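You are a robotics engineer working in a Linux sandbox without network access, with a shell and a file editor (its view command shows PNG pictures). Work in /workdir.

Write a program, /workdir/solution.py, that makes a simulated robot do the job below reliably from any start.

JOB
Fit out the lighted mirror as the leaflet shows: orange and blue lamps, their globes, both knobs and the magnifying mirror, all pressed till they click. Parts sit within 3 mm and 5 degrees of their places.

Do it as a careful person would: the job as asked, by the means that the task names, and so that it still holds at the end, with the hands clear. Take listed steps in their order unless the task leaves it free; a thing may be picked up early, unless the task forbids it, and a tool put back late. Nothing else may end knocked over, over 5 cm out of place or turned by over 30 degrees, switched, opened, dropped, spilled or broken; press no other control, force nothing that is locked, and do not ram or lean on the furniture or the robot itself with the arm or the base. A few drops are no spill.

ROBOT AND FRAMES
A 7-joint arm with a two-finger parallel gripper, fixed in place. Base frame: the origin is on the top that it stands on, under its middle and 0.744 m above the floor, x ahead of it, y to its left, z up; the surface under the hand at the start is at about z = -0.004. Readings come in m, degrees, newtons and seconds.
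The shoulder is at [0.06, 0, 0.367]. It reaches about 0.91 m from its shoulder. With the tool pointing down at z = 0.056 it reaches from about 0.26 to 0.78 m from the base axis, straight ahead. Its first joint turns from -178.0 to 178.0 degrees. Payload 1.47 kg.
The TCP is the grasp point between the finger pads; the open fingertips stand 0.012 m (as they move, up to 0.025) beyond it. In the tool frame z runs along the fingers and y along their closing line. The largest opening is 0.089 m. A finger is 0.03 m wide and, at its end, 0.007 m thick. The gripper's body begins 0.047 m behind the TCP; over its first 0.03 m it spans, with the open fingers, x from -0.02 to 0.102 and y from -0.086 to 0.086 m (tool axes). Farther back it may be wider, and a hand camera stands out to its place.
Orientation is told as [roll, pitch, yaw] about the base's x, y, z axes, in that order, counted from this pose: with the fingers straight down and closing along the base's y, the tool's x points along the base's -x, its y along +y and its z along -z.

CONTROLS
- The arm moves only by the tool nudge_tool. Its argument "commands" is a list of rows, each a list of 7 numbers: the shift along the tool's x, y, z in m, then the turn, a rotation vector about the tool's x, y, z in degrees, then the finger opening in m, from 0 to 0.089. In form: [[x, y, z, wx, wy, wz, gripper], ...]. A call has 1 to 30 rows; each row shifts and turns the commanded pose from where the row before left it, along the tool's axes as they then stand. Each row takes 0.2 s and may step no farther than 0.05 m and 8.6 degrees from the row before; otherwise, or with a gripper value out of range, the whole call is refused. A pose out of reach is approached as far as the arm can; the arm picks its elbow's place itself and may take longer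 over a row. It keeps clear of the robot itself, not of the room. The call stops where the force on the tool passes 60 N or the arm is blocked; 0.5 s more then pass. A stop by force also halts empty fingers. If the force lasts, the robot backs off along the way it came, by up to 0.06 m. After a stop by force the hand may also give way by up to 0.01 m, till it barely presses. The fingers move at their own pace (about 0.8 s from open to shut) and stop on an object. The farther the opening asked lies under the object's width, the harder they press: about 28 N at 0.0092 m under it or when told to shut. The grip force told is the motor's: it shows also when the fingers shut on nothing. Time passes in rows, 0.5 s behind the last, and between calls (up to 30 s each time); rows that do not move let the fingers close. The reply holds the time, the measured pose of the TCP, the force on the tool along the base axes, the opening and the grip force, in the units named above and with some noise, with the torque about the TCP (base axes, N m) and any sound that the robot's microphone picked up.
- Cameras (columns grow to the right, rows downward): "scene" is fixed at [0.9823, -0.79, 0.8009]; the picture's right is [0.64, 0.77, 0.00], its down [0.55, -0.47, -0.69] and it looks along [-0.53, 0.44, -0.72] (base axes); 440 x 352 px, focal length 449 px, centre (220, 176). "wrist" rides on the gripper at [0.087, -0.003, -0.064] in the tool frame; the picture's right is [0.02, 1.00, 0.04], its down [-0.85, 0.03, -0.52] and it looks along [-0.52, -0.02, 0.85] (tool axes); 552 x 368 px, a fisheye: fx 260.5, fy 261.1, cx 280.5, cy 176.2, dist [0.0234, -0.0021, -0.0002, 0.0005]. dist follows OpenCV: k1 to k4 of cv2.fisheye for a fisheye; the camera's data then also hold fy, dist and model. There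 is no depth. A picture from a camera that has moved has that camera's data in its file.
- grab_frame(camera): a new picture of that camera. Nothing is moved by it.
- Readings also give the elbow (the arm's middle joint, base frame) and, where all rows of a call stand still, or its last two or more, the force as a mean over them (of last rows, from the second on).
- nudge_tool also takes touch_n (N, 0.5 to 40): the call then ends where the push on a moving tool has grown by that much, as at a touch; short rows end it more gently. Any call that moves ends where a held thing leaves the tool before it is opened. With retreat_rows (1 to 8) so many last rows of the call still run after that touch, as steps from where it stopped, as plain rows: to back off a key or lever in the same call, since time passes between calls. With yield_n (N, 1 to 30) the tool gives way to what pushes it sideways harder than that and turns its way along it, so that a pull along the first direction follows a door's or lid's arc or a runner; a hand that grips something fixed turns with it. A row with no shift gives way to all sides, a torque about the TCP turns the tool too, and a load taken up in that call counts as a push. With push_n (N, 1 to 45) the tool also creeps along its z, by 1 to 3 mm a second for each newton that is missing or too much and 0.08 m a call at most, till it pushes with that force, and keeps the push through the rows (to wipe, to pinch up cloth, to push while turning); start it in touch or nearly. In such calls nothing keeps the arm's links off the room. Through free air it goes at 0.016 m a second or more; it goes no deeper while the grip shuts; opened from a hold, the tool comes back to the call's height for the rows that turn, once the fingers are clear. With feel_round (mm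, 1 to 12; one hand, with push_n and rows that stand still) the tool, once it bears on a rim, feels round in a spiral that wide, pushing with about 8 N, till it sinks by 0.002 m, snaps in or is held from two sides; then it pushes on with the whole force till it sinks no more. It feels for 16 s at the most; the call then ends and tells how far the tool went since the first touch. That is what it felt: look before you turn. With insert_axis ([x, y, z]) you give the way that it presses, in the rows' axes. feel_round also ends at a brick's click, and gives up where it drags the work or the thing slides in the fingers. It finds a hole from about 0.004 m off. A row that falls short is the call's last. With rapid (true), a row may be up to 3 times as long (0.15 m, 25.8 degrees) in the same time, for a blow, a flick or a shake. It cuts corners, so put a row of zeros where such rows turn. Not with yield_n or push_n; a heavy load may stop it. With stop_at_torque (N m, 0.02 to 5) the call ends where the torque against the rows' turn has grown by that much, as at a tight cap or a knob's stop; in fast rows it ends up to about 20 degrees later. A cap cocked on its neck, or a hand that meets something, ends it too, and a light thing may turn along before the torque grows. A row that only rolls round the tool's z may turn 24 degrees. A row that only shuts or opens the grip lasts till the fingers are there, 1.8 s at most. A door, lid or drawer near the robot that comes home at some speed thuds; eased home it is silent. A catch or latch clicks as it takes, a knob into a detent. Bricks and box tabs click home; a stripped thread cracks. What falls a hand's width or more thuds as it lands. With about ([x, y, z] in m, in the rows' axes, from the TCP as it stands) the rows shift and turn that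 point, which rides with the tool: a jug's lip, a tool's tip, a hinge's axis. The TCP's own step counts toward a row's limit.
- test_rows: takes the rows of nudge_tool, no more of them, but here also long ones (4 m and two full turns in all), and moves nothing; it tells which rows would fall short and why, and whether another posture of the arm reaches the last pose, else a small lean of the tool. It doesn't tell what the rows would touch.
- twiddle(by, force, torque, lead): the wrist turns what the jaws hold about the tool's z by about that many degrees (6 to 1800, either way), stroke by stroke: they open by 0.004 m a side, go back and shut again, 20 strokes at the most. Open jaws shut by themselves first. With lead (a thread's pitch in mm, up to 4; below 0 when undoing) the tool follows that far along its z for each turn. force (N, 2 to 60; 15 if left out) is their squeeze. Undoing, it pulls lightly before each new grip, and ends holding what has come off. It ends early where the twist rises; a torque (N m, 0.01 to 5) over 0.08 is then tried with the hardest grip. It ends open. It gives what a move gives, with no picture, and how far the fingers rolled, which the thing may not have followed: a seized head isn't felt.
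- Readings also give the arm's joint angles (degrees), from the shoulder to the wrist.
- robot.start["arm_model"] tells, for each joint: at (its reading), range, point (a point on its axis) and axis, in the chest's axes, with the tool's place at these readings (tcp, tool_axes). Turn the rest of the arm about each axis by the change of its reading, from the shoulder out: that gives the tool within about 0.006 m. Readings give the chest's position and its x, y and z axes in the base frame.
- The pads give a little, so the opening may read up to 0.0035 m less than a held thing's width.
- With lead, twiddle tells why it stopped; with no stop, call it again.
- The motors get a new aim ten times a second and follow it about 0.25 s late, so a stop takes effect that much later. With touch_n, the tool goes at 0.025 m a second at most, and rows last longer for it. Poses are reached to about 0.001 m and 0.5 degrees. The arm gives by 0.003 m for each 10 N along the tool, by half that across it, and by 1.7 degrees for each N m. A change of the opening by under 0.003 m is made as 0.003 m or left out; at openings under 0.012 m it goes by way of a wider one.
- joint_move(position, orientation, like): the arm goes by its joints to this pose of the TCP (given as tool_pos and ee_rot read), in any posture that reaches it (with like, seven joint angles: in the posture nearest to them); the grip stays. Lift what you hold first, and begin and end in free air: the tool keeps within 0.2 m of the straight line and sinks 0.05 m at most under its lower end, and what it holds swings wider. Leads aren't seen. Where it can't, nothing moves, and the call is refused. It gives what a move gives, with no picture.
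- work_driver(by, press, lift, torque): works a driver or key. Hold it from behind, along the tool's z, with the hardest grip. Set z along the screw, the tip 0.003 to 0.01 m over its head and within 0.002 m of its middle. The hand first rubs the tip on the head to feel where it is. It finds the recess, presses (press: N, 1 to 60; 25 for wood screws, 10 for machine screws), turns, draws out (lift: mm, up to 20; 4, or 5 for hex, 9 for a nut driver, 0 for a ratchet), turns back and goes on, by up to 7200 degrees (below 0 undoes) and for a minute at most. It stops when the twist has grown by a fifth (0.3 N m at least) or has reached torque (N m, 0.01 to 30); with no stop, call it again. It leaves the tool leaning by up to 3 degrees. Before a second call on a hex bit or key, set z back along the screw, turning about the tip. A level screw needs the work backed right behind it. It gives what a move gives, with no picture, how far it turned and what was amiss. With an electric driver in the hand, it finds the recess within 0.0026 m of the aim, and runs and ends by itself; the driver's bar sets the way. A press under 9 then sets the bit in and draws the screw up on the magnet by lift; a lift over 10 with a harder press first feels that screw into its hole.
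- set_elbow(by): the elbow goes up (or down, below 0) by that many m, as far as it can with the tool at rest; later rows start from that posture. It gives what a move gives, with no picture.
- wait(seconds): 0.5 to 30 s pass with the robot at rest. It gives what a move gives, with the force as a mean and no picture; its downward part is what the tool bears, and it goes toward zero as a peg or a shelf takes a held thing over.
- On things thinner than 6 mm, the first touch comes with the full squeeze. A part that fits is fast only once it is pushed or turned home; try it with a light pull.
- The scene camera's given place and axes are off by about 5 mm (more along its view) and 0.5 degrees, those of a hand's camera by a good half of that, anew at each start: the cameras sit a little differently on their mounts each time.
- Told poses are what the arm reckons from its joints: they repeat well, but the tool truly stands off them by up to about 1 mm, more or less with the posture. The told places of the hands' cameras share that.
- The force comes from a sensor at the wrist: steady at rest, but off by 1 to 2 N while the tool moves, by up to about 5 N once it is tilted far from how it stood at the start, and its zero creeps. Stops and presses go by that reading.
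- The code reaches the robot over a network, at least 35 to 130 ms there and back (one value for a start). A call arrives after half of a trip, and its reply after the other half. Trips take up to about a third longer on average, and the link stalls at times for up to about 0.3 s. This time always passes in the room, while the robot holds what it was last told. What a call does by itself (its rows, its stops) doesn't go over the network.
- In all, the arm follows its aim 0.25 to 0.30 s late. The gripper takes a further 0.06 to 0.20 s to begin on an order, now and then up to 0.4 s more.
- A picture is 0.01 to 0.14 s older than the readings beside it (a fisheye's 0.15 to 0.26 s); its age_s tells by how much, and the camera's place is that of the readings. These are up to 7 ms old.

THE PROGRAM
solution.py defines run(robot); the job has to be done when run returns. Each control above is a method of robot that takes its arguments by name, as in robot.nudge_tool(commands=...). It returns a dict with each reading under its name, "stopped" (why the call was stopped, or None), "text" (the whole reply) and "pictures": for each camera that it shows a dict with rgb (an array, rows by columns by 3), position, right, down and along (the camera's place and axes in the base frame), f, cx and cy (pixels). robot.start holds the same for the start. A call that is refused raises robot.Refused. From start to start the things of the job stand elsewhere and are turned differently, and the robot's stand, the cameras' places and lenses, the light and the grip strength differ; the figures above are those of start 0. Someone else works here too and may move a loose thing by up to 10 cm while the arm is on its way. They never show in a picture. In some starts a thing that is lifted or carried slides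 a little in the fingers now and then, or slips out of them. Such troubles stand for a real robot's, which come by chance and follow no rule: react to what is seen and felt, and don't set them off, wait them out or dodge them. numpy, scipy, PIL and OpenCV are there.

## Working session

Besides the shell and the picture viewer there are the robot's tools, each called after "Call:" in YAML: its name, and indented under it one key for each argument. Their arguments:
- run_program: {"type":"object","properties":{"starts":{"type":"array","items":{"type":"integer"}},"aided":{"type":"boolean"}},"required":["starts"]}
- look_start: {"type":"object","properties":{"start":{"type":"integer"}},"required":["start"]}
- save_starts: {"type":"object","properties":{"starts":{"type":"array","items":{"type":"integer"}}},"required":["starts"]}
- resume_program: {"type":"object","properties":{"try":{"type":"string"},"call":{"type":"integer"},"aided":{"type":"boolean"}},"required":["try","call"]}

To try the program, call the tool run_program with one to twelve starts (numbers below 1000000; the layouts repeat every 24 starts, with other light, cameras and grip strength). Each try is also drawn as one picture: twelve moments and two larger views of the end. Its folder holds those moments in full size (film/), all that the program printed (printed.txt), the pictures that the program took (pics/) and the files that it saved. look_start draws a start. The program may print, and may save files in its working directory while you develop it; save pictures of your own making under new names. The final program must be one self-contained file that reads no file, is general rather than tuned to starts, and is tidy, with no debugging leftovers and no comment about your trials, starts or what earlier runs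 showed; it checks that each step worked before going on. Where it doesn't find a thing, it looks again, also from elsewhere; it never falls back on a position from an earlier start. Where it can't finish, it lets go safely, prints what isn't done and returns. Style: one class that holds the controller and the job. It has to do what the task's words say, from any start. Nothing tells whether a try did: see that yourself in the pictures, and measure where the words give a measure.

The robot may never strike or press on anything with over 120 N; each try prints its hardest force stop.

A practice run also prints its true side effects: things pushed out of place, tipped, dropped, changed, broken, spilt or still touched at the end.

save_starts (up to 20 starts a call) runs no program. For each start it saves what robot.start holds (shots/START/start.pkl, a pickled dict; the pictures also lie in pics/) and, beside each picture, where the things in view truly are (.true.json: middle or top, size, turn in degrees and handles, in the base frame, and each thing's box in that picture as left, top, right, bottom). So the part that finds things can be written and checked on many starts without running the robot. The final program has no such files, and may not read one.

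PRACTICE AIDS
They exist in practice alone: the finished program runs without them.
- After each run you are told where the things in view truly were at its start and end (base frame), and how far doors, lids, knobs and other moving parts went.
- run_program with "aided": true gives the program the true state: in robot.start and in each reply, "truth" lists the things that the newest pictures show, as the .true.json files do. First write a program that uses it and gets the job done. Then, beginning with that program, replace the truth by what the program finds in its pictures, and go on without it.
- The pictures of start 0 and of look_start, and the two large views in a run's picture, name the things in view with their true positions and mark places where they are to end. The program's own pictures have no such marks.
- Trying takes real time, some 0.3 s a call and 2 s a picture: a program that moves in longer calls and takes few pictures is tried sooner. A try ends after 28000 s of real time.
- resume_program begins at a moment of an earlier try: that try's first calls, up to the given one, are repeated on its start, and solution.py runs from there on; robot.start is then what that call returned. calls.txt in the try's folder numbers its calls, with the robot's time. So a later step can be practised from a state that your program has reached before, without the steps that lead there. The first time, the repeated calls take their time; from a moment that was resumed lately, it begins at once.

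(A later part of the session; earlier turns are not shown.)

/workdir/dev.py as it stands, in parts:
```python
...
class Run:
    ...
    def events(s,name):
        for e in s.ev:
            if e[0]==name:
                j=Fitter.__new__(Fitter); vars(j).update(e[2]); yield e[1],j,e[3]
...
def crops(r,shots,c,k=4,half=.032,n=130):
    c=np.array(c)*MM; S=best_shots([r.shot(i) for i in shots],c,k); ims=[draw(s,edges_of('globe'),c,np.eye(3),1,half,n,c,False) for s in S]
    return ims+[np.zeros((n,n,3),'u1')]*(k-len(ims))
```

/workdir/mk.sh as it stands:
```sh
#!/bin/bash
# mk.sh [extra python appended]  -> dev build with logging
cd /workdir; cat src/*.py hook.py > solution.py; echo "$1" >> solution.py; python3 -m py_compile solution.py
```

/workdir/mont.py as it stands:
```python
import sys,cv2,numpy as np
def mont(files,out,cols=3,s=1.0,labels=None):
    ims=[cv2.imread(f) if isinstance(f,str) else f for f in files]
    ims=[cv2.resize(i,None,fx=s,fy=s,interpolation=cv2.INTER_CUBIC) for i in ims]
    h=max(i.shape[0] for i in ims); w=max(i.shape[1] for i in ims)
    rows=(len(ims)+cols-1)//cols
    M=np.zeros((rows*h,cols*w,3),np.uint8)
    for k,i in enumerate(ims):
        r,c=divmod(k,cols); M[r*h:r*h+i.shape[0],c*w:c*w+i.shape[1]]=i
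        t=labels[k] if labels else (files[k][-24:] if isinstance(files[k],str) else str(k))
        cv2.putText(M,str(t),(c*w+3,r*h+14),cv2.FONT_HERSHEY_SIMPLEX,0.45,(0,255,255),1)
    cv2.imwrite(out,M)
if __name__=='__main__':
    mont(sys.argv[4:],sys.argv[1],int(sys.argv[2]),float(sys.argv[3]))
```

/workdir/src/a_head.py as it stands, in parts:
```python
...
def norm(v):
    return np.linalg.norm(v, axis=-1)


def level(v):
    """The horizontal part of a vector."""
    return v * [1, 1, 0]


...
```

```bash
cd /workdir; cat src/d_parts.py src/e_arm.py; sed -n 248,262p src/f_job.py; cat seg.sh
```

```text
def axes_along(axis):
    """Axes whose z is the given direction."""
    return turn(UP, heading(axis)) @ turn(EY, np.degrees(np.arccos(np.clip(axis[2], -1, 1))))


def mosaic(shots, grid):
    """Colours on a grid of points, each taken mostly from the shots that look straightest down on it."""
    total, weights = 0, 0
    for shot in shots:
        rgb, free = sample(shot, grid)
        weight = (free * unit(shot.pos - grid)[..., 2] ** 10 + 1e-9)[..., None]
        total, weights = total + rgb * weight, weights + weight
    return (total / weights).astype("f4")


def standing_out(rgb):
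    """How small things differ from their surroundings in a mosaic, mostly in hue."""
    around = cv2.medianBlur((rgb * 0.95).astype("u1"), 35) / 0.95 + 0.5
    image = np.log(rgb / around)
    return image - 0.75 * image.mean(2, keepdims=True)


def likeness(image, material, inner, outer, step):
    """How much each place of the image looks like a ring or disc of the material."""
    radius = norm(plane(0, outer + 4, step))
    window = (radius <= outer + 4).astype("f4")
    spot = cv2.GaussianBlur(((radius >= inner) & (radius <= outer)).astype("f4"), (0, 0), 1.2 / step)
    spot = (spot - spot.sum() / window.sum()) * window
    tint = unit(TINTS[material] - 0.75 * np.mean(TINTS[material], keepdims=True))
    variance = (cv2.filter2D(image ** 2, -1, window) - cv2.filter2D(image, -1, window) ** 2 / window.sum()).sum(2)
    return cv2.filter2D(image @ tint, -1, spot) / norm(spot.ravel()) / np.sqrt(variance + 4e-4 * window.sum())


def fit_part(shots, kind, middle, axis, scale, shifts, turns=()):
    """The part that best fits the shots near a first guess, searched by these shifts and turns."""
    half = SIZES[kind][0] / 2 * scale * MM
    pos, rot, score = fit(shots, edges_of(kind), middle - half * axis, axes_along(axis), scale,
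                          motions(shifts, turns), half)
    return Record(kind=kind, middle=pos + half * rot[:, 2], axis=rot[:, 2], score=score)


def best_shots(shots, point, count):
    """The nearest shots that show a point freely."""
    free = [shot for shot in shots if sample(shot, plane(point, 0.015, 0.015))[1].all()]
    return sorted(free, key=lambda shot: norm(shot.pos - point))[:count]


def rest_height(kind, axis, scale):
    """How high a part's middle is over the ground that it touches."""
    half, radius = SIZES[kind][0] / 2, SIZES[kind][1]
    depths = [tube[3] * norm(level(axis)) - (s - half) * axis[2] for tube in SHAPES[kind] for s in tube[:2]]
    return max(depths + [radius - (BALL_AT - half) * axis[2]] * (kind == "globe")) * scale * MM


def part_at(shots, kind, spot, along, scale, ground):
    """The best fit of a part whose spot shows at a point: it rests on the ground, unless it clearly leans."""
    half, jitter = SIZES[kind][0] / 2 * scale * MM, plane(0, 3 * MM, 1.5 * MM).reshape(-1, 3)
    fits = []
    for tilt, handicap in RESTS[kind.split()[-1]].items():
        trials = []
        for yaw in range(0, 360, 20) if tilt % 180 else [0]:
            rot = turn(UP, yaw) @ turn(EY, tilt)
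            middle = level(spot + (half - along * scale * MM) * rot[:, 2])
            middle[2] = ground(middle, 3) + rest_height(kind, rot[:, 2], scale)
            pos = middle - half * rot[:, 2]
            edges = [edges_of(kind)((shot.pos - pos) @ rot / (scale * MM)) for shot in shots[:2]]
            scores = edge_score(shots, edges, pos + jitter, rot[None], scale, 2)
            trials.append((scores.max(), middle + jitter[scores.argmax()], rot[:, 2]))
        best, *others = sorted(trials, key=lambda trial: -trial[0])
        opposed = [trial for trial in others[1:] if unit(level(trial[2])) @ unit(level(best[2])) < -0.7]
        for _, middle, axis in [best] if handicap else [best] + others[:1] + opposed[:1]:
            part = fit_part(shots, kind, middle, axis, scale, [3 * EX, 3 * EY], [12 * UP] if others else [])
            fits.append((part.score - handicap, part))
    merit, rest = max(fits, key=lambda entry: entry[0])
    free = fit_part(shots, kind, rest.middle, rest.axis, scale, np.diag([2, 2, 4]), 15 * axes_along(rest.axis).T[:2])
    differs = norm(free.axis - rest.axis) > 0.17 or norm(free.middle - rest.middle) > 5 * MM
    possible = free.middle[2] - rest_height(kind, free.axis, scale) > ground(spot, -20) - 3 * MM
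    rest.score, free.score = min(merit, rest.score), free.score - LEANING
    return free if differs and possible and free.score > merit else rest


def bore_side(shots, knob, scale):
    """1 if the knob's dark bore is at the foot of its axis, -1 if it is at the other end."""
    vote = 0
    for shot in shots:
        facing = unit(shot.pos - knob.middle) @ knob.axis
        end = plane(np.sign(facing) * SIZES[knob.kind][0] / 2 * UP, 5, 5) * scale * MM
        light = sample(shot, knob.middle + end @ axes_along(knob.axis).T)[0].sum(2)
        vote += facing ** 3 * (0.12 * abs(facing) - abs(light[1, 1] / np.median(light) - 1))
    return 1 if vote > 0 else -1


def core(part, scale):
    """A few points down the middle of a part."""
    length, radius = SIZES[part.kind]
    return part.middle + np.linspace(-1, 1, 5)[:, None] * max(0, length / 2 - 0.6 * radius) * scale * MM * part.axis


def overlap(part, other, scale):
    """Whether two things would take up the same room."""
    apart = norm(core(part, scale)[:, None] - core(other, scale)).min()
    return apart < 0.6 * (SIZES[part.kind][1] + SIZES[other.kind][1]) * MM


def find_parts(shots, grid, allowed, known, scale, ground, fixtures):
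    """The things that lie where known parts were or on the allowed points of a ground grid, surest first."""
    rgb, step = mosaic(shots, grid + 7 * MM * UP), norm(grid[1, 0, :2] - grid[0, 0, :2])
    image, hues = standing_out(rgb), -np.diff(np.log(cv2.GaussianBlur(rgb, (0, 0), 2)))
    fits, parts = [], []
    for kind, material, inner, outer, along, least, good in SPOTS:
        like = likeness(image, material, inner, outer, step / MM / scale)
        hue_fits = (inner > 0) | ((hues > HUES[material][0]) & (hues < HUES[material][1])).all(2)
        peaks = np.argwhere((like == ndimage.maximum_filter(like, 9)) & (like > least) & allowed & hue_fits)
        spots = [part.middle + (along - SIZES[kind][0] / 2) * MM * part.axis for part in known if part.kind == kind]
        duds = 0
        for spot in spots + [grid[peak] for peak in sorted(map(tuple, peaks), key=lambda peak: -like[peak])]:
            explained = any(part.score > 0.75 and norm(level(core(part, scale) - spot)).min()
                            < 0.8 * SIZES[part.kind][1] * MM for part in fits)
            views = [] if explained or duds > 7 else best_shots(shots, spot, 4)
            if len(views) > 1:
                part = part_at(views, kind, spot, along, scale, ground)
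                if "knob" in kind:
                    part.axis = part.axis * bore_side(views, part, scale)
                fixed = kind != "magnifier" and any(overlap(part, fixture, scale) for fixture in fixtures)
                if part.score > good and not fixed:
                    fits.append(part)
                else:
                    duds += 1
    for part in sorted(fits, key=lambda part: -part.score):
        if not any(overlap(part, other, scale) for other in parts):
            parts.append(part)
    return parts


def arm_model(start):
    """The arm's joints in the base frame, with limits that keep off the stops and off a straight elbow."""
    model, axes, origin = start["arm_model"], np.array(start["chest axes"]), np.array(start["chest position"])
    low, high = np.transpose(model["range"]) + [[6], [-6]]
    low[3] = 35
    return Record(at=np.array(model["at"]), points=model["point"] @ axes + origin, axes=unit(model["axis"] @ axes),
                  tcp=model["tcp"] @ axes + origin, rot=(model["tool_axes"] @ axes).T, low=low, high=high)


def forward(arm, joints):
    """TCP, tool axes, and the joints' points and axes, for rows of joint angles."""
    rot, shift, points, axes = np.tile(np.eye(3), (len(joints), 1, 1)), 0, [], []
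    for point, axis, angles in zip(arm.points, arm.axes, (joints - arm.at).T):
        points.append(rot @ point + shift)
        axes.append(rot @ axis)
        rot = rot @ turn(axis, angles[:, None])
        shift = points[-1] - rot @ point
    return rot @ arm.tcp + shift, rot @ arm.rot, np.stack(points, 1), np.stack(axes, 1)


def inverse(arm, pos, rot, joints):
    """Joint angles near the given ones for a batch of poses, and whether each pose is reached."""
    for _ in range(30):
        tcp, tool_rot, points, axes = forward(arm, joints)
        error = np.c_[pos - tcp, 0.3 * Rotation.from_matrix(rot @ tool_rot.transpose(0, 2, 1)).as_rotvec()]
        motion = np.concatenate([np.cross(axes, tcp[:, None] - points), 0.3 * axes], 2)
        ease = np.where((joints > arm.low) & (joints < arm.high), [1, 1, 0.2, 1, 1, 1, 1], 0.01)[..., None]
        normal = motion.transpose(0, 2, 1) @ (ease * motion) + 2e-4 * np.eye(6)
        step = np.degrees(ease * motion @ np.linalg.solve(normal, error[..., None]))[..., 0]
        joints = (joints + step / np.maximum(1, abs(step).max(1, keepdims=True) / 20)).clip(arm.low, arm.high)
    return joints, norm(error) < MM


def postures(arm, pos, rot):
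    """Elbow-up joint angles for a batch of poses, and whether each pose is reached."""
    seeds = np.tile([0.0, 10, 0, 120, 0, 50, 0], (len(pos), 1))
    seeds[:, 0] = heading((pos - arm.points[0]).T)
    seeds[:, 6] = (seeds[:, 0] - heading(rot[:, :, 1].T) + 90) % 360 - 180
    joints, reached = inverse(arm, pos, rot, seeds)
    seeds[:, 6] = -170 * np.sign(seeds[:, 6])
    others, also = inverse(arm, pos, rot, seeds)
    return np.where(reached[:, None], joints, others), reached | also


@lru_cache(maxsize=None)
def cylinder(length, radius):
    rings = [(s, radius) for s in np.linspace(-length / 2, length / 2, int(length / 6) + 2)]
    return np.array([(r * np.cos(angle), r * np.sin(angle), s)
                     for s, r in rings + [(-length / 2, radius / 2), (length / 2, radius / 2)]
                     for angle in np.linspace(0, 2 * np.pi, int(r) + 5, endpoint=False)])


def surface(part, scale):
    """Points on the cylinder round a part."""
    return part.middle + cylinder(*SIZES[part.kind]) @ axes_along(part.axis).T * scale * MM


def hand_distance(pose, obstacles):
    """The least distance of the hand from obstacles, which are rows of point and radius."""
    middles, halves = hand_boxes(pose.gap)
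    local = (obstacles[:, :3] - pose.pos) @ pose.rot
    near = (abs(local - [0.03, 0, -0.075]) < [0.125, 0.12, 0.135]).all(1)
    apart = np.maximum.reduce([abs(local[near, i, None] - middles[:, i]) - halves[:, i] for i in range(3)])
    apart[:, 4:] -= 2 * MM
    return (apart - obstacles[near, 3:]).min(initial=0.02)


def grasps(part, scale, ground):
    """Poses of the hand that pinch a part, each with a cost and with how the part then sits in the hand."""
    length, radius = np.multiply(SIZES[part.kind], scale * MM)
    spots, depths = GRIPS[part.kind.split()[-1]]
    lines = [turn(part.axis, angle) @ axes_along(part.axis)[:, 1] for angle in np.arange(14) * 180 / 14]
    holds = [(line, 2 * radius, spot * scale * MM - length / 2, 4 * abs(line[2]) + 0.3 * rank)
             for line, (rank, spot) in product(lines, enumerate(spots[:1] if abs(part.axis[2]) > 0.9 else spots))
             if abs(line[2]) < 0.45]
    if abs(part.axis[2]) < 0.6:
        holds.append((part.axis, length, 0, 1.5))
    for (line, width, along, cost), side, pitch, depth, margin in product(
            holds, (1, -1), (0, 15, -15, -25, 30, 42, 50, 55), depths, (6, 3)):
        down = unit(line[2] * line - UP)
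        rot = np.c_[np.cross(side * line, down), side * line, down] @ turn(EY, pitch)
        point, gap = part.middle + along * part.axis, width + 2 * margin * MM
        room = (point[2] - ground - 0.6 * MM - (gap / 2 + 7 * MM) * abs(line[2])) / -down[2]
        reach, slope = min(depth * MM, room), abs(np.sin(np.radians(pitch))) + 1e-9
        if reach > 2 * MM:
            edge = min(30 * MM, reach / slope) / 2
            pinch = np.array([np.sign(pitch) * (edge - 15 * MM), 0,
                              fingertip(width) - (reach - slope * edge) / np.cos(np.radians(pitch))])
            held = Record(kind=part.kind, middle=pinch - along * part.axis @ rot, axis=part.axis @ rot, width=width)
            yield Record(pos=point - rot @ pinch, rot=rot, gap=gap, held=held,
                         cost=cost + (pitch / 50) ** 2 + 2 * (1 - reach / MM / depths[0]) + (margin < 6))


def placings(held, middle, axis):
    """Poses of the hand that bring a held part to a place."""
    for angle in range(0, 360, 15):
        rot = turn(axis, angle) @ axes_along(axis) @ axes_along(held.axis).T
        if rot[2, 2] < -0.35:
            yield Record(pos=middle - rot @ held.middle, rot=rot, gap=held.width + 8 * MM, cost=5 * abs(rot[2, 1]))


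def in_room(held, pos, rot):
    """Where a held part is when the hand has this pose."""
    return Record(kind=held.kind, middle=pos + rot @ held.middle, axis=rot @ held.axis, score=1)
        """Look over the table from high up, place by place, till the frame shows; gives its position and axes."""
        self.nudge(max(0, 0.42 - self.pos[2]) * UP)
        for reach, bearing in product((0.52, 0.62, 0.42), (-30, -55, -5, 20, 45)):
            with suppress(RuntimeError):
                shots = self.look_at(turn(UP, bearing) @ EX * reach, 0.55, [], [bearing + 180], pitch=-25)
                pos, rot, score = match_frame(shots[0], 0.03)
                if score > 0.65:
                    return pos, rot
        raise RuntimeError("the mirror frame isn't to be found")

    def survey(self):
        """Find the frame and the things round it, calibrate the camera, and take stock of the parts."""
        pos, rot = self.find_frame()
        self.frame = Record(pos=pos, rot=rot, scale=1)
        triples = [self.look_at(self.seat(spot, 0), 0.52, [(0, 0.045), (0.045, -0.045)], pitch=-5)
#!/bin/bash
# seg.sh RUN FROM TO [all] : log between calls, without the noise
awk -v a=$2 -v b=$3 '$1>=a && $1<=b' /workdir/runs/$1/log.txt | if [ -n "$4" ]; then grep -v " shot [0-9]*$\|< approach\|< look_at"; else grep -v " shot [0-9]*$\|< approach\|< look_at\| \. joint\| \. nudge"; fi | sed -E 's/^ *([0-9]+) +[0-9]+ +/\1 /; s/ +/ /g' | cut -c1-150
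```

```bash
cd /workdir; ./mk.sh; tail -5 solution.py; nproc
```

```text
def run(robot):
    try: Fitter(_Spy(robot)).run()
    except Exception: print(_tb.format_exc()[-900:])
    finally: _pk.dump((_SH,_EV),open('log.pkl','wb')); print('calls',_N[0],'secs',int(_time.time()-_T0))

2
```

Call:
run_program:
  starts: [16,17,19,20,21,23,3,9]
  aided: true

```text
start 16: the program ran to its end; ended at 2073 s after 1122 calls; force stops 0; side effects: none; picture: runs/032_start16/film.png
truly, at the start (base frame, m): mirror frame middle [0.465, -0.391, 0.025], turned 100.0 degrees; warm lamp middle [0.487, -0.055, 0.013], turned -10.0 degrees; lamp globe middle [0.408, -0.675, 0.027], turned -98.0 degrees; cool lamp middle [0.553, -0.008, 0.005], turned 63.0 degrees; lamp globe middle [0.609, -0.556, 0.027], turned 15.0 degrees; warm lamp middle [0.346, -0.06, 0.013], turned 60.0 degrees; lamp globe middle [0.48, -0.657, 0.027], turned 70.0 degrees; cool lamp middle [0.36, -0.123, 0.013], turned 41.0 degrees; lamp globe middle [0.46, -0.594, 0.027], turned -44.0 degrees; cool lamp middle [0.382, -0.054, 0.013], turned 33.0 degrees; lamp globe middle [0.41, -0.596, 0.027], turned 101.0 degrees; warm lamp middle [0.365, -0.02, 0.005], turned 165.0 degrees; lamp globe middle [0.317, -0.592, 0.027], turned -139.0 degrees; cool lamp middle [0.39, -0.171, 0.013], turned 157.0 degrees; lamp globe middle [0.276, -0.704, 0.019], turned 87.0 degrees; warm lamp middle [0.625, -0.029, 0.005], turned 144.0 degrees
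truly, at the end (base frame, m): mirror frame middle [0.465, -0.391, 0.025], turned 100.0 degrees; warm lamp middle [0.393, -0.514, 0.049], turned 72.0 degrees; lamp globe middle [0.408, -0.675, 0.027], turned -98.0 degrees; cool lamp middle [0.553, -0.008, 0.005], turned 63.0 degrees; lamp globe middle [0.609, -0.556, 0.027], turned 15.0 degrees; warm lamp middle [0.354, -0.302, 0.049], turned 11.0 degrees; lamp globe middle [0.48, -0.657, 0.027], turned 70.0 degrees; cool lamp middle [0.361, -0.123, 0.013], turned 41.0 degrees; lamp globe middle [0.46, -0.594, 0.027], turned -44.0 degrees; cool lamp middle [0.382, -0.054, 0.013], turned 33.0 degrees; lamp globe middle [0.41, -0.596, 0.027], turned 101.0 degrees; warm lamp middle [0.527, -0.489, 0.049], turned 34.0 degrees; lamp globe middle [0.317, -0.592, 0.027], turned -139.0 degrees; cool lamp middle [0.39, -0.171, 0.013], turned 157.0 degrees; lamp globe middle [0.276, -0.704, 0.019], turned 87.0 degrees; warm lamp middle [0.661, 0.06, 0.006], turned -34.0 degrees
Trouble with the orange lamp: the part isn't where it was.
Stopped: no orange lamp is to be found. Not fitted: orange lamp, blue lamp, blue lamp, blue lamp, blue lamp, globe, globe, globe, globe, globe, globe, globe, globe, red knob, black knob, magnifier.
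calls 1122 secs 3188

start 17: the program did not end by itself; ended at 220 s after 210 calls; force stops 0; side effects: none; picture: runs/032_start17/film.png
truly, at the start (base frame, m): mirror frame middle [0.39, -0.394, 0.021], turned 86.0 degrees; warm lamp middle [0.45, 0.034, 0.003], turned -21.0 degrees; lamp globe middle [0.457, -0.691, 0.023], turned 86.0 degrees; cool lamp middle [0.516, -0.178, 0.01], turned -46.0 degrees; lamp globe middle [0.447, -0.618, 0.023], turned -128.0 degrees; warm lamp middle [0.241, -0.211, 0.01], turned -127.0 degrees; lamp globe middle [0.41, -0.67, 0.023], turned 31.0 degrees; cool lamp middle [0.377, 0.004, 0.003], turned 152.0 degrees; lamp globe middle [0.142, -0.653, 0.016], turned 63.0 degrees; cool lamp middle [0.459, -0.045, 0.003], turned 18.0 degrees; lamp globe middle [0.352, -0.662, 0.023], turned 135.0 degrees; warm lamp middle [0.54, -0.02, 0.003], turned 69.0 degrees; lamp globe middle [0.313, -0.554, 0.023], turned -29.0 degrees; cool lamp middle [0.344, -0.219, 0.01], turned -135.0 degrees; lamp globe middle [0.212, -0.648, 0.023], turned -26.0 degrees; warm lamp middle [0.379, -0.025, 0.003], turned 76.0 degrees
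truly, at the end (base frame, m): mirror frame middle [0.39, -0.394, 0.021], turned 86.0 degrees; warm lamp middle [0.45, 0.034, 0.003], turned -21.0 degrees; lamp globe middle [0.457, -0.691, 0.023], turned 86.0 degrees; cool lamp middle [0.516, -0.178, 0.01], turned -46.0 degrees; lamp globe middle [0.447, -0.618, 0.023], turned -128.0 degrees; warm lamp middle [0.241, -0.211, 0.01], turned -127.0 degrees; lamp globe middle [0.41, -0.67, 0.023], turned 31.0 degrees; cool lamp middle [0.377, 0.004, 0.003], turned 152.0 degrees; lamp globe middle [0.142, -0.653, 0.016], turned 63.0 degrees; cool lamp middle [0.459, -0.045, 0.003], turned 18.0 degrees; lamp globe middle [0.352, -0.662, 0.023], turned 135.0 degrees; warm lamp middle [0.54, -0.02, 0.003], turned 69.0 degrees; lamp globe middle [0.313, -0.554, 0.023], turned -29.0 degrees; cool lamp middle [0.344, -0.219, 0.01], turned -135.0 degrees; lamp globe middle [0.212, -0.648, 0.023], turned -26.0 degrees; warm lamp middle [0.379, -0.025, 0.003], turned 76.0 degrees

start 19: the program ran to its end; ended at 2095 s after 1313 calls; force stops 0; side effects: none; picture: runs/032_start19/film.png
truly, at the start (base frame, m): mirror frame middle [0.501, -0.312, 0.025], turned 96.0 degrees; warm lamp middle [0.499, 0.003, 0.014], turned -172.0 degrees; lamp globe middle [0.486, -0.546, 0.028], turned -117.0 degrees; cool lamp middle [0.562, 0.061, 0.007], turned 77.0 degrees; lamp globe middle [0.636, -0.521, 0.028], turned 38.0 degrees; warm lamp middle [0.46, 0.04, 0.007], turned -14.0 degrees; lamp globe middle [0.554, -0.626, 0.028], turned 69.0 degrees; cool lamp middle [0.589, -0.012, 0.014], turned -3.0 degrees; lamp globe middle [0.243, -0.622, 0.02], turned -135.0 degrees; cool lamp middle [0.515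, 0.126, 0.007], turned 110.0 degrees; lamp globe middle [0.348, -0.298, 0.028], turned 103.0 degrees; warm lamp middle [0.601, 0.096, 0.007], turned 2.0 degrees; lamp globe middle [0.415, -0.634, 0.028], turned -53.0 degrees; cool lamp middle [0.506, 0.04, 0.007], turned 46.0 degrees; lamp globe middle [0.343, -0.392, 0.028], turned -2.0 degrees; warm lamp middle [0.452, -0.086, 0.014], turned -17.0 degrees
truly, at the end (base frame, m): mirror frame middle [0.503, -0.312, 0.025], turned 96.0 degrees; warm lamp middle [0.556, -0.412, 0.05], turned 57.0 degrees; lamp globe middle [0.556, -0.412, 0.055], turned -114.0 degrees; cool lamp middle [0.489, -0.419, 0.05], turned 64.0 degrees; lamp globe middle [0.489, -0.419, 0.055], turned 36.0 degrees; warm lamp middle [0.423, -0.426, 0.05], turned 33.0 degrees; lamp globe middle [0.423, -0.426, 0.055], turned 36.0 degrees; lamp globe middle [0.416, -0.356, 0.055], turned -125.0 degrees; cool lamp middle [0.409, -0.286, 0.05], turned 89.0 degrees; lamp globe middle [0.409, -0.286, 0.055], turned 115.0 degrees; warm lamp middle [0.535, -0.203, 0.05], turned -111.0 degrees; cool lamp middle [0.416, -0.356, 0.05], turned -101.0 degrees; lamp globe middle [0.535, -0.203, 0.055], turned -55.0 degrees; dimmer knob middle [0.6, -0.384, 0.04], turned -169.0 degrees; tone knob middle [0.594, -0.322, 0.04], turned 89.0 degrees; magnifying mirror middle [0.59, -0.246, 0.043], turned -48.0 degrees
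All parts are fitted.
calls 1313 secs 3083

start 20: the program did not end by itself; ended at 205 s after 202 calls; force stops 0; side effects: none; picture: runs/032_start20/film.png
truly, at the start (base frame, m): mirror frame middle [0.468, -0.289, 0.018], turned 92.0 degrees; warm lamp middle [0.527, 0.052, 0.0], turned 33.0 degrees; lamp globe middle [0.603, -0.636, 0.013], turned -166.0 degrees; cool lamp middle [0.451, 0.056, -0.001], turned -67.0 degrees; lamp globe middle [0.589, -0.54, 0.021], turned -21.0 degrees; warm lamp middle [0.575, 0.074, -0.001], turned 106.0 degrees; lamp globe middle [0.397, -0.521, 0.021], turned -76.0 degrees; cool lamp middle [0.447, 0.017, 0.007], turned 82.0 degrees; lamp globe middle [0.543, -0.482, 0.021], turned -137.0 degrees; cool lamp middle [0.447, 0.117, -0.001], turned -2.0 degrees; lamp globe middle [0.495, -0.599, 0.021], turned 132.0 degrees; warm lamp middle [0.561, -0.014, 0.007], turned -129.0 degrees; lamp globe middle [0.302, -0.626, 0.013], turned 5.0 degrees; cool lamp middle [0.505, -0.046, 0.007], turned 157.0 degrees; lamp globe middle [0.384, -0.596, 0.021], turned 44.0 degrees; warm lamp middle [0.564, 0.013, 0.007], turned 179.0 degrees
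truly, at the end (base frame, m): mirror frame middle [0.468, -0.289, 0.018], turned 92.0 degrees; warm lamp middle [0.527, 0.052, 0.0], turned 33.0 degrees; lamp globe middle [0.603, -0.636, 0.013], turned -166.0 degrees; cool lamp middle [0.451, 0.056, -0.001], turned -67.0 degrees; lamp globe middle [0.589, -0.54, 0.021], turned -21.0 degrees; warm lamp middle [0.575, 0.074, -0.001], turned 106.0 degrees; lamp globe middle [0.397, -0.521, 0.021], turned -76.0 degrees; cool lamp middle [0.447, 0.017, 0.007], turned 82.0 degrees; lamp globe middle [0.543, -0.482, 0.021], turned -137.0 degrees; cool lamp middle [0.447, 0.117, -0.001], turned -2.0 degrees; lamp globe middle [0.495, -0.599, 0.021], turned 132.0 degrees; warm lamp middle [0.561, -0.014, 0.007], turned -128.0 degrees; lamp globe middle [0.302, -0.626, 0.013], turned 5.0 degrees; cool lamp middle [0.505, -0.046, 0.007], turned 157.0 degrees; lamp globe middle [0.384, -0.596, 0.021], turned 44.0 degrees; warm lamp middle [0.564, 0.013, 0.007], turned 179.0 degrees

start 21: the program ran to its end; ended at 2054 s after 1368 calls; force stops 0; side effects: none; picture: runs/032_start21/film.png
truly, at the start (base frame, m): mirror frame middle [0.46, -0.356, 0.019], turned 90.0 degrees; warm lamp middle [0.487, -0.11, 0.008], turned -42.0 degrees; lamp globe middle [0.306, -0.429, 0.022], turned -164.0 degrees; cool lamp middle [0.507, -0.05, 0.008], turned 120.0 degrees; lamp globe middle [0.562, -0.66, 0.022], turned 116.0 degrees; warm lamp middle [0.334, -0.182, 0.008], turned 142.0 degrees; lamp globe middle [0.437, -0.646, 0.022], turned 11.0 degrees; cool lamp middle [0.456, -0.057, 0.008], turned -130.0 degrees; lamp globe middle [0.271, -0.52, 0.022], turned 78.0 degrees; cool lamp middle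 [0.594, -0.03, 0.0], turned 129.0 degrees; lamp globe middle [0.58, -0.576, 0.022], turned -42.0 degrees; warm lamp middle [0.487, 0.021, 0.0], turned 69.0 degrees; lamp globe middle [0.301, -0.63, 0.022], turned 80.0 degrees; cool lamp middle [0.558, -0.051, 0.008], turned 30.0 degrees; lamp globe middle [0.169, -0.621, 0.014], turned 59.0 degrees; warm lamp middle [0.611, 0.019, 0.0], turned -58.0 degrees
truly, at the end (base frame, m): mirror frame middle [0.46, -0.357, 0.019], turned 90.0 degrees; warm lamp middle [0.368, -0.462, 0.044], turned 56.0 degrees; lamp globe middle [0.503, -0.463, 0.049], turned -152.0 degrees; lamp globe middle [0.435, -0.462, 0.049], turned 156.0 degrees; lamp globe middle [0.368, -0.462, 0.049], turned 8.0 degrees; cool lamp middle [0.368, -0.392, 0.044], turned 57.0 degrees; lamp globe middle [0.368, -0.392, 0.049], turned 96.0 degrees; cool lamp middle [0.436, -0.251, 0.044], turned 161.0 degrees; warm lamp middle [0.503, -0.251, 0.044], turned -109.0 degrees; lamp globe middle [0.368, -0.251, 0.049], turned -26.0 degrees; cool lamp middle [0.435, -0.462, 0.044], turned 79.0 degrees; lamp globe middle [0.436, -0.251, 0.049], turned 84.0 degrees; warm lamp middle [0.503, -0.463, 0.044], turned 34.0 degrees; lamp globe middle [0.503, -0.251, 0.049], turned 48.0 degrees; dimmer knob middle [0.55, -0.439, 0.034], turned 119.0 degrees; tone knob middle [0.55, -0.376, 0.034], turned -145.0 degrees
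Trouble with the globe: there is no room for the fingers.
Trouble with the globe: there is no room for the fingers.
Trouble with the globe: there is no room for the fingers.
All parts are fitted.
calls 1368 secs 3043

start 23: the program ran to its end; ended at 2191 s after 1474 calls; force stops 0; side effects: none; picture: runs/032_start23/film.png
truly, at the start (base frame, m): mirror frame middle [0.466, -0.359, 0.02], turned 91.0 degrees; warm lamp middle [0.361, -0.076, 0.009], turned 116.0 degrees; lamp globe middle [0.143, -0.685, 0.011], turned 72.0 degrees; cool lamp middle [0.369, -0.148, 0.009], turned 80.0 degrees; lamp globe middle [0.305, -0.669, 0.023], turned 43.0 degrees; warm lamp middle [0.326, -0.163, 0.009], turned -159.0 degrees; lamp globe middle [0.497, -0.652, 0.023], turned 1.0 degrees; cool lamp middle [0.631, 0.025, 0.001], turned 74.0 degrees; lamp globe middle [0.435, -0.566, 0.023], turned 137.0 degrees; cool lamp middle [0.488, 0.007, 0.001], turned 123.0 degrees; lamp globe middle [0.274, -0.466, 0.023], turned 75.0 degrees; warm lamp middle [0.355, -0.006, 0.001], turned 101.0 degrees; lamp globe middle [0.413, -0.643, 0.023], turned 20.0 degrees; cool lamp middle [0.57, -0.097, 0.009], turned -123.0 degrees; lamp globe middle [0.175, -0.652, 0.015], turned -157.0 degrees; warm lamp middle [0.568, 0.005, 0.001], turned 105.0 degrees
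truly, at the end (base frame, m): mirror frame middle [0.466, -0.359, 0.02], turned 91.0 degrees; warm lamp middle [0.372, -0.252, 0.045], turned -109.0 degrees; lamp globe middle [0.512, -0.467, 0.05], turned 37.0 degrees; cool lamp middle [0.443, -0.467, 0.045], turned 50.0 degrees; lamp globe middle [0.443, -0.467, 0.05], turned 33.0 degrees; warm lamp middle [0.374, -0.468, 0.045], turned -99.0 degrees; lamp globe middle [0.374, -0.468, 0.05], turned -74.0 degrees; lamp globe middle [0.374, -0.397, 0.05], turned 126.0 degrees; cool lamp middle [0.373, -0.324, 0.045], turned -11.0 degrees; lamp globe middle [0.373, -0.324, 0.05], turned 98.0 degrees; warm lamp middle [0.512, -0.467, 0.045], turned 167.0 degrees; lamp globe middle [0.372, -0.252, 0.05], turned -16.0 degrees; cool lamp middle [0.374, -0.397, 0.045], turned 33.0 degrees; lamp globe middle [0.441, -0.252, 0.05], turned -107.0 degrees; warm lamp middle [0.509, -0.251, 0.045], turned -131.0 degrees; lamp globe middle [0.509, -0.251, 0.05], turned -46.0 degrees
Trouble with the orange lamp: the fingers didn't close on the part.
Trouble with the globe: there is no room for the fingers.
Trouble with the globe: there is no room for the fingers.
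Trouble with the globe: there is no room for the fingers.
Trouble with the globe: there is no room for the fingers.
Trouble with the globe: there is no room for the fingers.
Trouble with the globe: there is no room for the fingers.
All parts are fitted.
calls 1474 secs 3132

start 3: the program ran to its end; ended at 2054 s after 1303 calls; force stops 0; side effects: none; picture: runs/032_start3/film.png
truly, at the start (base frame, m): mirror frame middle [0.471, -0.354, 0.018], turned 95.0 degrees; warm lamp middle [0.292, -0.15, 0.007], turned -176.0 degrees; lamp globe middle [0.394, -0.658, 0.021], turned 104.0 degrees; cool lamp middle [0.54, 0.095, -0.001], turned -28.0 degrees; lamp globe middle [0.577, -0.657, 0.021], turned 36.0 degrees; warm lamp middle [0.447, -0.173, 0.007], turned 174.0 degrees; lamp globe middle [0.412, -0.598, 0.021], turned 81.0 degrees; cool lamp middle [0.558, 0.008, 0.002], turned 143.0 degrees; lamp globe middle [0.581, -0.523, 0.021], turned 137.0 degrees; cool lamp middle [0.46, 0.044, -0.001], turned 129.0 degrees; lamp globe middle [0.37, -0.565, 0.021], turned -62.0 degrees; warm lamp middle [0.467, -0.053, 0.007], turned 81.0 degrees; lamp globe middle [0.304, -0.381, 0.021], turned 59.0 degrees; cool lamp middle [0.53, -0.123, 0.007], turned 97.0 degrees; lamp globe middle [0.346, -0.641, 0.021], turned -92.0 degrees; warm lamp middle [0.391, 0.024, -0.001], turned -176.0 degrees
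truly, at the end (base frame, m): mirror frame middle [0.471, -0.355, 0.018], turned 95.0 degrees; warm lamp middle [0.525, -0.458, 0.043], turned 139.0 degrees; lamp globe middle [0.525, -0.458, 0.049], turned 173.0 degrees; lamp globe middle [0.456, -0.464, 0.049], turned -16.0 degrees; lamp globe middle [0.388, -0.47, 0.049], turned 140.0 degrees; cool lamp middle [0.456, -0.464, 0.043], turned 63.0 degrees; lamp globe middle [0.382, -0.399, 0.049], turned 152.0 degrees; cool lamp middle [0.375, -0.327, 0.043], turned -12.0 degrees; lamp globe middle [0.375, -0.327, 0.049], turned -38.0 degrees; warm lamp middle [0.388, -0.47, 0.043], turned 33.0 degrees; cool lamp middle [0.382, -0.399, 0.043], turned -2.0 degrees; warm lamp middle [0.506, -0.243, 0.043], turned -108.0 degrees; lamp globe middle [0.506, -0.243, 0.049], turned 148.0 degrees; dimmer knob middle [0.571, -0.43, 0.034], turned -23.0 degrees; tone knob middle [0.565, -0.366, 0.034], turned 45.0 degrees; magnifying mirror middle [0.562, -0.288, 0.036], turned -7.0 degrees
Trouble with the blue lamp: the part doesn't go into its seat.
All parts are fitted.
calls 1303 secs 2961

start 9: the program ran to its end; ended at 1914 s after 1326 calls; force stops 0; side effects: none; picture: runs/032_start9/film.png
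truly, at the start (base frame, m): mirror frame middle [0.375, -0.394, 0.025], turned 87.0 degrees; warm lamp middle [0.278, -0.174, 0.014], turned -169.0 degrees; lamp globe middle [0.269, -0.553, 0.028], turned 89.0 degrees; cool lamp middle [0.462, -0.2, 0.014], turned 118.0 degrees; lamp globe middle [0.485, -0.589, 0.028], turned 27.0 degrees; warm lamp middle [0.367, -0.225, 0.014], turned 73.0 degrees; lamp globe middle [0.402, -0.65, 0.028], turned 102.0 degrees; cool lamp middle [0.351, -0.118, 0.014], turned 79.0 degrees; lamp globe middle [0.406, -0.58, 0.028], turned -50.0 degrees; cool lamp middle [0.235, -0.039, 0.007], turned 84.0 degrees; lamp globe middle [0.12, -0.67, 0.02], turned -77.0 degrees; warm lamp middle [0.3, -0.092, 0.014], turned 172.0 degrees; lamp globe middle [0.334, -0.583, 0.028], turned 56.0 degrees; cool lamp middle [0.293, -0.129, 0.014], turned 82.0 degrees; lamp globe middle [0.315, -0.739, 0.02], turned -171.0 degrees; warm lamp middle [0.531, -0.127, 0.011], turned 25.0 degrees
truly, at the end (base frame, m): mirror frame middle [0.372, -0.395, 0.025], turned 88.0 degrees; warm lamp middle [0.411, -0.5, 0.049], turned 34.0 degrees; lamp globe middle [0.411, -0.5, 0.054], turned 105.0 degrees; lamp globe middle [0.345, -0.498, 0.054], turned -38.0 degrees; warm lamp middle [0.419, -0.294, 0.049], turned 28.0 degrees; lamp globe middle [0.279, -0.495, 0.054], turned 36.0 degrees; cool lamp middle [0.285, -0.357, 0.049], turned 16.0 degrees; lamp globe middle [0.282, -0.426, 0.054], turned -65.0 degrees; cool lamp middle [0.282, -0.426, 0.049], turned -11.0 degrees; lamp globe middle [0.285, -0.357, 0.054], turned -51.0 degrees; warm lamp middle [0.279, -0.495, 0.049], turned 11.0 degrees; lamp globe middle [0.287, -0.288, 0.054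], turned 57.0 degrees; cool lamp middle [0.345, -0.498, 0.049], turned 50.0 degrees; lamp globe middle [0.353, -0.291, 0.054], turned 112.0 degrees; warm lamp middle [0.287, -0.288, 0.049], turned 75.0 degrees; lamp globe middle [0.419, -0.294, 0.054], turned 113.0 degrees
Trouble with the orange lamp: the fingers didn't close on the part.
All parts are fitted.
calls 1326 secs 2847
```

```bash
cd /workdir; for r in 17 20; do ls -la runs/032_start$r | head -20; tail -8 runs/032_start$r/log.txt; cat runs/032_start$r/printed.txt; tail -3 runs/032_start$r/calls.txt; done; free -m; grep -n "> scan" runs/032_start19/log.txt | head -2; grep -n "> map_room" runs/032_start19/log.txt
```

```text
total 1432
drwxr-xr-x  4 agent agent    4096 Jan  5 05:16 .
drwxr-xr-x 70 agent agent    4096 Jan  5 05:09 ..
-rw-r--r--  1 agent agent    4286 Jan  1  1970 calls.txt
drwxr-xr-x  2 agent agent    4096 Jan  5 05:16 film
-rw-r--r--  1 agent agent 1344060 Jan  1  1970 film.png
-rw-r--r--  1 agent agent   17651 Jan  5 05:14 log.txt
drwxr-xr-x  2 agent agent    4096 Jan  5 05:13 pics
-rw-r--r--  1 agent agent       0 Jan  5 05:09 printed.txt
-rw-r--r--  1 agent agent   66923 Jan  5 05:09 solution.py
 202  265    < approach pose[270.  -25.4 212.2] yaw-180 pitch-18 roll0 gap89 cost5.2 room20.0
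 204  267    shot 204
 205  268    . nudge [270.3 -65.4 211.8] F [-0.1 -0.4  0.5] g88.7   
 207  270    shot 207
 208  271    . nudge [310.3 -26.3 211.5] F [-0.2 -0.4  0.6] g88.7   
 210  273    shot 210
 210  273   < look_at [shot204, shot207, shot210]
 210  328   > map_room [[shot11, shot14, shot17]..18]
208 219.3 s nudge_tool
209 220.3 s wait
210 220.4 s grab_frame
total 1452
drwxr-xr-x  4 agent agent    4096 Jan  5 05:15 .
drwxr-xr-x 70 agent agent    4096 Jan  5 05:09 ..
-rw-r--r--  1 agent agent    4104 Jan  1  1970 calls.txt
drwxr-xr-x  2 agent agent    4096 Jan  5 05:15 film
-rw-r--r--  1 agent agent 1366444 Jan  1  1970 film.png
-rw-r--r--  1 agent agent   16615 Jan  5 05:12 log.txt
drwxr-xr-x  2 agent agent    4096 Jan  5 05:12 pics
-rw-r--r--  1 agent agent       0 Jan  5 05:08 printed.txt
-rw-r--r--  1 agent agent   66923 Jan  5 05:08 solution.py
 194  244    < approach pose[295.3  96.6 208.9] yaw-150 pitch-18 roll0 gap89 cost5.2 room20.0
 196  247    shot 196
 197  247    . nudge [315.   62.  208.8] F [-0.1  0.1 -0.4] g88.3   
 199  249    shot 199
 200  250    . nudge [330.1 116.7 208.7] F [ 0.3 -0.3  0.2] g88.3   
 202  252    shot 202
 202  252   < look_at [shot196, shot199, shot202]
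 202  266   > map_room [[shot9, shot12, shot15]..18]
200 203.4 s nudge_tool
201 204.5 s wait
202 204.5 s grab_frame
               total        used        free      shared  buff/cache   available
Mem:            3984         367        3470          13         378        3617
Swap:              0           0           0
250: 204  455   > scan [shot68..45] [ 452.5 -315.5   32.4] 0.55
296: 217  709     > scan [shot211, shot214, shot217] [459.5  41.9   7. ] 0.11
42:  34   36   > map_room [[shot10, shot13, shot16], [shot19, shot22, shot25], [shot28, shot31, shot34]]
91:  62  106   > map_room [[shot10, shot13, shot16], [shot19, shot22, shot25], [shot28, shot31, shot34]]
249: 204  322   > map_room [[shot10, shot13, shot16]..18]
272: 204  577   > map_room [[shot10, shot13, shot16]..18]
```

```bash
cd /workdir; grep -n "isn't where" runs/032_start16/log.txt | head; n=$(grep "! pick" runs/032_start16/log.txt | head -1 | awk '{print $1}'); ./seg.sh 032_start16 $((n-20)) $((n+75)) | head -120
```

```text
586: 394 1105   ! pick the part isn't where it was
377 < press True
377 < fasten [orange lamp, [-106, -43.1], 0]
377 > fit_next
377 > check_frame
377 > look_at [ 465.5 -392.3 31.4] 0.28 []
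378 > approach [pose[ 520.7 -363.9 223.9] yaw-150 pitch-18 roll0 gap89 cost5.2 room20.0..137]
381 fit fit_frame [-0.1 0.6 0. ] 0.1deg s0.97
381 > pick [orange lamp, [106, -43.1], 0]
381 > locate orange lamp
381 > look_at [627.2 -30.2 5.3] 0.18 [[0, 0.11], [-0.05, -0.055]]
381 > approach [pose[592.1 13.1 117. ] yaw-120 pitch-18 roll0 gap89 cost5.2 room20.0..178]
390 > scan [shot384, shot387, shot390] [627.2 -30.2 5.3] 0.11
390 orange lamp@[624.7 -29.4 5.3] ax[59 81 0] s0.91 l0.00
390 blue lamp@[552.4 -8.2 5.3] ax[ 94 -35 0] s0.87 l0.00
390 < locate [orange lamp@[624.7 -29.4 5.3] ax[59 81 0] s0.91 l0.00, [shot384, shot387, shot390]]
391 > approach [pose[633.9 -17. 27.6] yaw-126 pitch-24 roll0 gap26 cost0.7 room4.3]
394 fit fit_part [ 0.9 -0.2 -0.5] 0.0deg s0.10
394 ! pick the part isn't where it was
394 > recover [orange lamp, [106, -43.1], 0]
395 > look_at [633.7 -17.9 -2. ] 0.26 [[0, 0.11], [-0.05, -0.055]]
396 > approach [pose[622.2 66.1 174.4] yaw-120 pitch-18 roll0 gap89 cost5.1 room20.0..156]
405 > scan [shot399, shot402, shot405] [633.7 -17.9 130.9] 0.2
405 black knob@[491.7 53.6 6.1] ax[ 0 0 100] s0.94 l0.00
405 red knob@[ 511.6 -185.7 14.3] ax[ 0 0 100] s0.94 l0.00
405 magnifier@[ 579. -196. 16.8] ax[ 0 0 100] s0.86 l0.00
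405 blue lamp@[552.5 -8.7 5.3] ax[ 94 -34 0] s0.82 l0.00
405 > check_frame
405 > look_at [ 465.3 -391.7 31.4] 0.28 []
405 > approach [pose[ 520.6 -363.3 223.9] yaw-150 pitch-18 roll0 gap89 cost5.1 room20.0..137]
408 fit fit_frame [-0.3 -0.1 0. ] 0.0deg s0.97
408 > pick [orange lamp, [106, -43.1], 0]
408 > locate orange lamp
408 > look_at [ 392.8 -218.7 6.1] 0.26 [[0, 0.11], [-0.05, -0.055]]
408 > approach [pose[ 476.8 -207.2 182.5] yaw-210 pitch-18 roll0 gap89 cost5.2 room20.0..151]
418 > scan [shot412, shot415, shot418] [ 392.8 -218.7 31.4] 0.2
418 red knob@[ 514.1 -184. 14.3] ax[ 0 0 100] s0.90 l0.00
418 blue lamp@[ 361.5 -123.2 13.5] ax[ 69 -72 0] s0.88 l0.00
418 blue lamp@[ 390.1 -170.1 13.5] ax[34 94 0] s0.76 l0.00
418 blue lamp@[379.6 -48. 17.9] ax[ 48 -77 42] s0.74 l0.00
418 > look_at [ 563. -188.3 6.1] 0.26 [[0, 0.11], [-0.05, -0.055]]
418 > approach [pose[ 551.5 -104.3 182.5] yaw-120 pitch-18 roll0 gap89 cost5.2 room20.0..159]
427 > scan [shot421, shot424, shot427] [ 563. -188.3 31.4] 0.2
427 magnifier@[ 579.7 -195.6 16.8] ax[ 0 0 100] s0.96 l0.00
427 red knob@[ 513. -184.3 14.3] ax[ 0 0 100] s0.94 l0.00
427 blue lamp@[ 388.3 -170.3 13.5] ax[43 90 0] s0.90 l0.00
427 orange lamp@[ 438.1 -278.5 43.1] ax[31 85 42] s0.64 l0.00
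427 orange lamp@[ 502.4 -265.3 43.1] ax[ 4 91 42] s0.62 l0.00
427 > look_at [ 438.1 -278.5 43.1] 0.18 [[0, 0.11], [-0.05, -0.055]]
427 > approach [pose[ 429.4 -223.5 154.7] yaw-150 pitch-18 roll0 gap89 cost5.2 room20.0..178]
436 > scan [shot430, shot433, shot436] [ 438.1 -278.5 43.1] 0.11
436 orange lamp@[ 378. -358.2 43.1] ax[89 16 42] s0.60 l0.00
436 > look_at [ 438.1 -278.5 31.4] 0.26 [[0, 0.11], [-0.05, -0.055]]
436 > approach [pose[ 470.1 -200. 207.7] yaw-150 pitch-18 roll0 gap89 cost5.1 room20.0..156]
445 > scan [shot439, shot442, shot445] [ 438.1 -278.5 43.1] 0.2
445 blue lamp@[ 365.6 -125.3 17.9] ax[ 74 -53 42] s0.88 l0.00
445 blue lamp@[ 389.8 -170.5 13.5] ax[31 95 0] s0.87 l0.00
445 magnifier@[ 317.2 -317.5 21.1] ax[-68 -12 72] s0.71 l0.00
445 orange lamp@[ 377.5 -359.2 43.1] ax[90 9 42] s0.65 l0.00
445 orange lamp@[ 376.3 -432. 38.7] ax[ 98 -18 0] s0.65 l0.00
445 > look_at [ 377.5 -359.2 43.1] 0.18 [[0, 0.11], [-0.05, -0.055]]
445 > approach [pose[ 397.5 -307.2 154.7] yaw-180 pitch-18 roll0 gap89 cost5.1 room20.0..156]
454 > scan [shot448, shot451, shot454] [ 377.5 -359.2 43.1] 0.11
454 > look_at [ 377.5 -359.2 31.4] 0.26 [[0, 0.11], [-0.05, -0.055]]
454 > approach [pose[ 444.5 -307.2 207.7] yaw-180 pitch-18 roll0 gap89 cost5.1 room20.0..143]
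463 > scan [shot457, shot460, shot463] [ 377.5 -359.2 43.1] 0.2
463 blue lamp@[ 390.2 -169.1 13.5] ax[36 93 0] s0.79 l0.00
463 > look_at [ 425. -399. 31.4] 0.26 [[0, 0.11], [-0.05, -0.055]]
463 > approach [pose[ 457. -320.4 207.7] yaw-150 pitch-18 roll0 gap89 cost5.1 room20.0..145]
```

```bash
cd /workdir; cat dbg.py; cat > t43.py <<'E'
from dev import *
r=Run('032_start16')
ims=crops(r,[399,402,405],(661,60,6),3,half=.06,n=260)
S=[k for k in r.sh if k>405 and norm(level(np.array(r.sh[k]['position'])-[.661,.06,0]))<.15]
print(S)
ims+=crops(r,S,(661,60,6),3,half=.06,n=260)
cv2.imwrite('v/a.png',np.vstack([np.hstack(ims[:3]),np.hstack(ims[3:])]))
for n,j,a in r.events('scan'):
    if n==405:
        c=j.cloud; d=norm(level(c-[.661,.06,0])); print((c[d<.04]*1e3).round(), j.table)
E
python3 t43.py
```

```text
"""dbg.py RUN:CALL:x,y ... : fits near a place in a logged scan, drawn"""
import dev
from dev import *
fp=dev.fit_part; rows=[]
for arg in sys.argv[1:]:
    n,k0,c=arg.split(':'); c=np.array([*map(float,c.split(',')),0])*MM; r=Run(n); print(arg)
    def f(sh,kind,m,ax,sc,shifts,turns=()):
        p=fp(sh,kind,m,ax,sc,shifts,turns)
        if norm(level(m-c))<.025 and p.score>.66: print('  ',kind,(m*1e3).round(),ax.round(1),'->',(p.middle*1e3).round(1),p.axis,'%.2f'%p.score,len(sh),len(turns))
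        return p
    dev.fit_part=f
    for k,j,a in r.events('scan'):
        if k==int(k0):
            S=[r.shot(i) for i in a[0]]; F=[p for p in j.scan(S,a[1],a[2]) if norm(level(p.middle-c))<.025]; sc=j.frame.scale; g=j.grounded(c)+.008*UP; V=(best_shots(S,g,3)+S)[:3]
            p=F[0] if F else Record(kind='globe',middle=g,axis=UP)
            rows.append(np.hstack([draw(s,edges_of(p.kind),p.middle-p.axis*SIZES[p.kind][0]/2*sc*MM,axes_along(p.axis),sc,.033,200,g,bool(F)) for s in V]))
rows+=[rows[0]*0]*(len(rows)%2)
cv2.imwrite('v/a.png',np.vstack([np.hstack(rows[i:i+2]) for i in range(0,len(rows),2)]))
[421, 424, 547, 556, 559, 562, 813, 868, 877, 880, 883]
[] -0.001999080969792441
```

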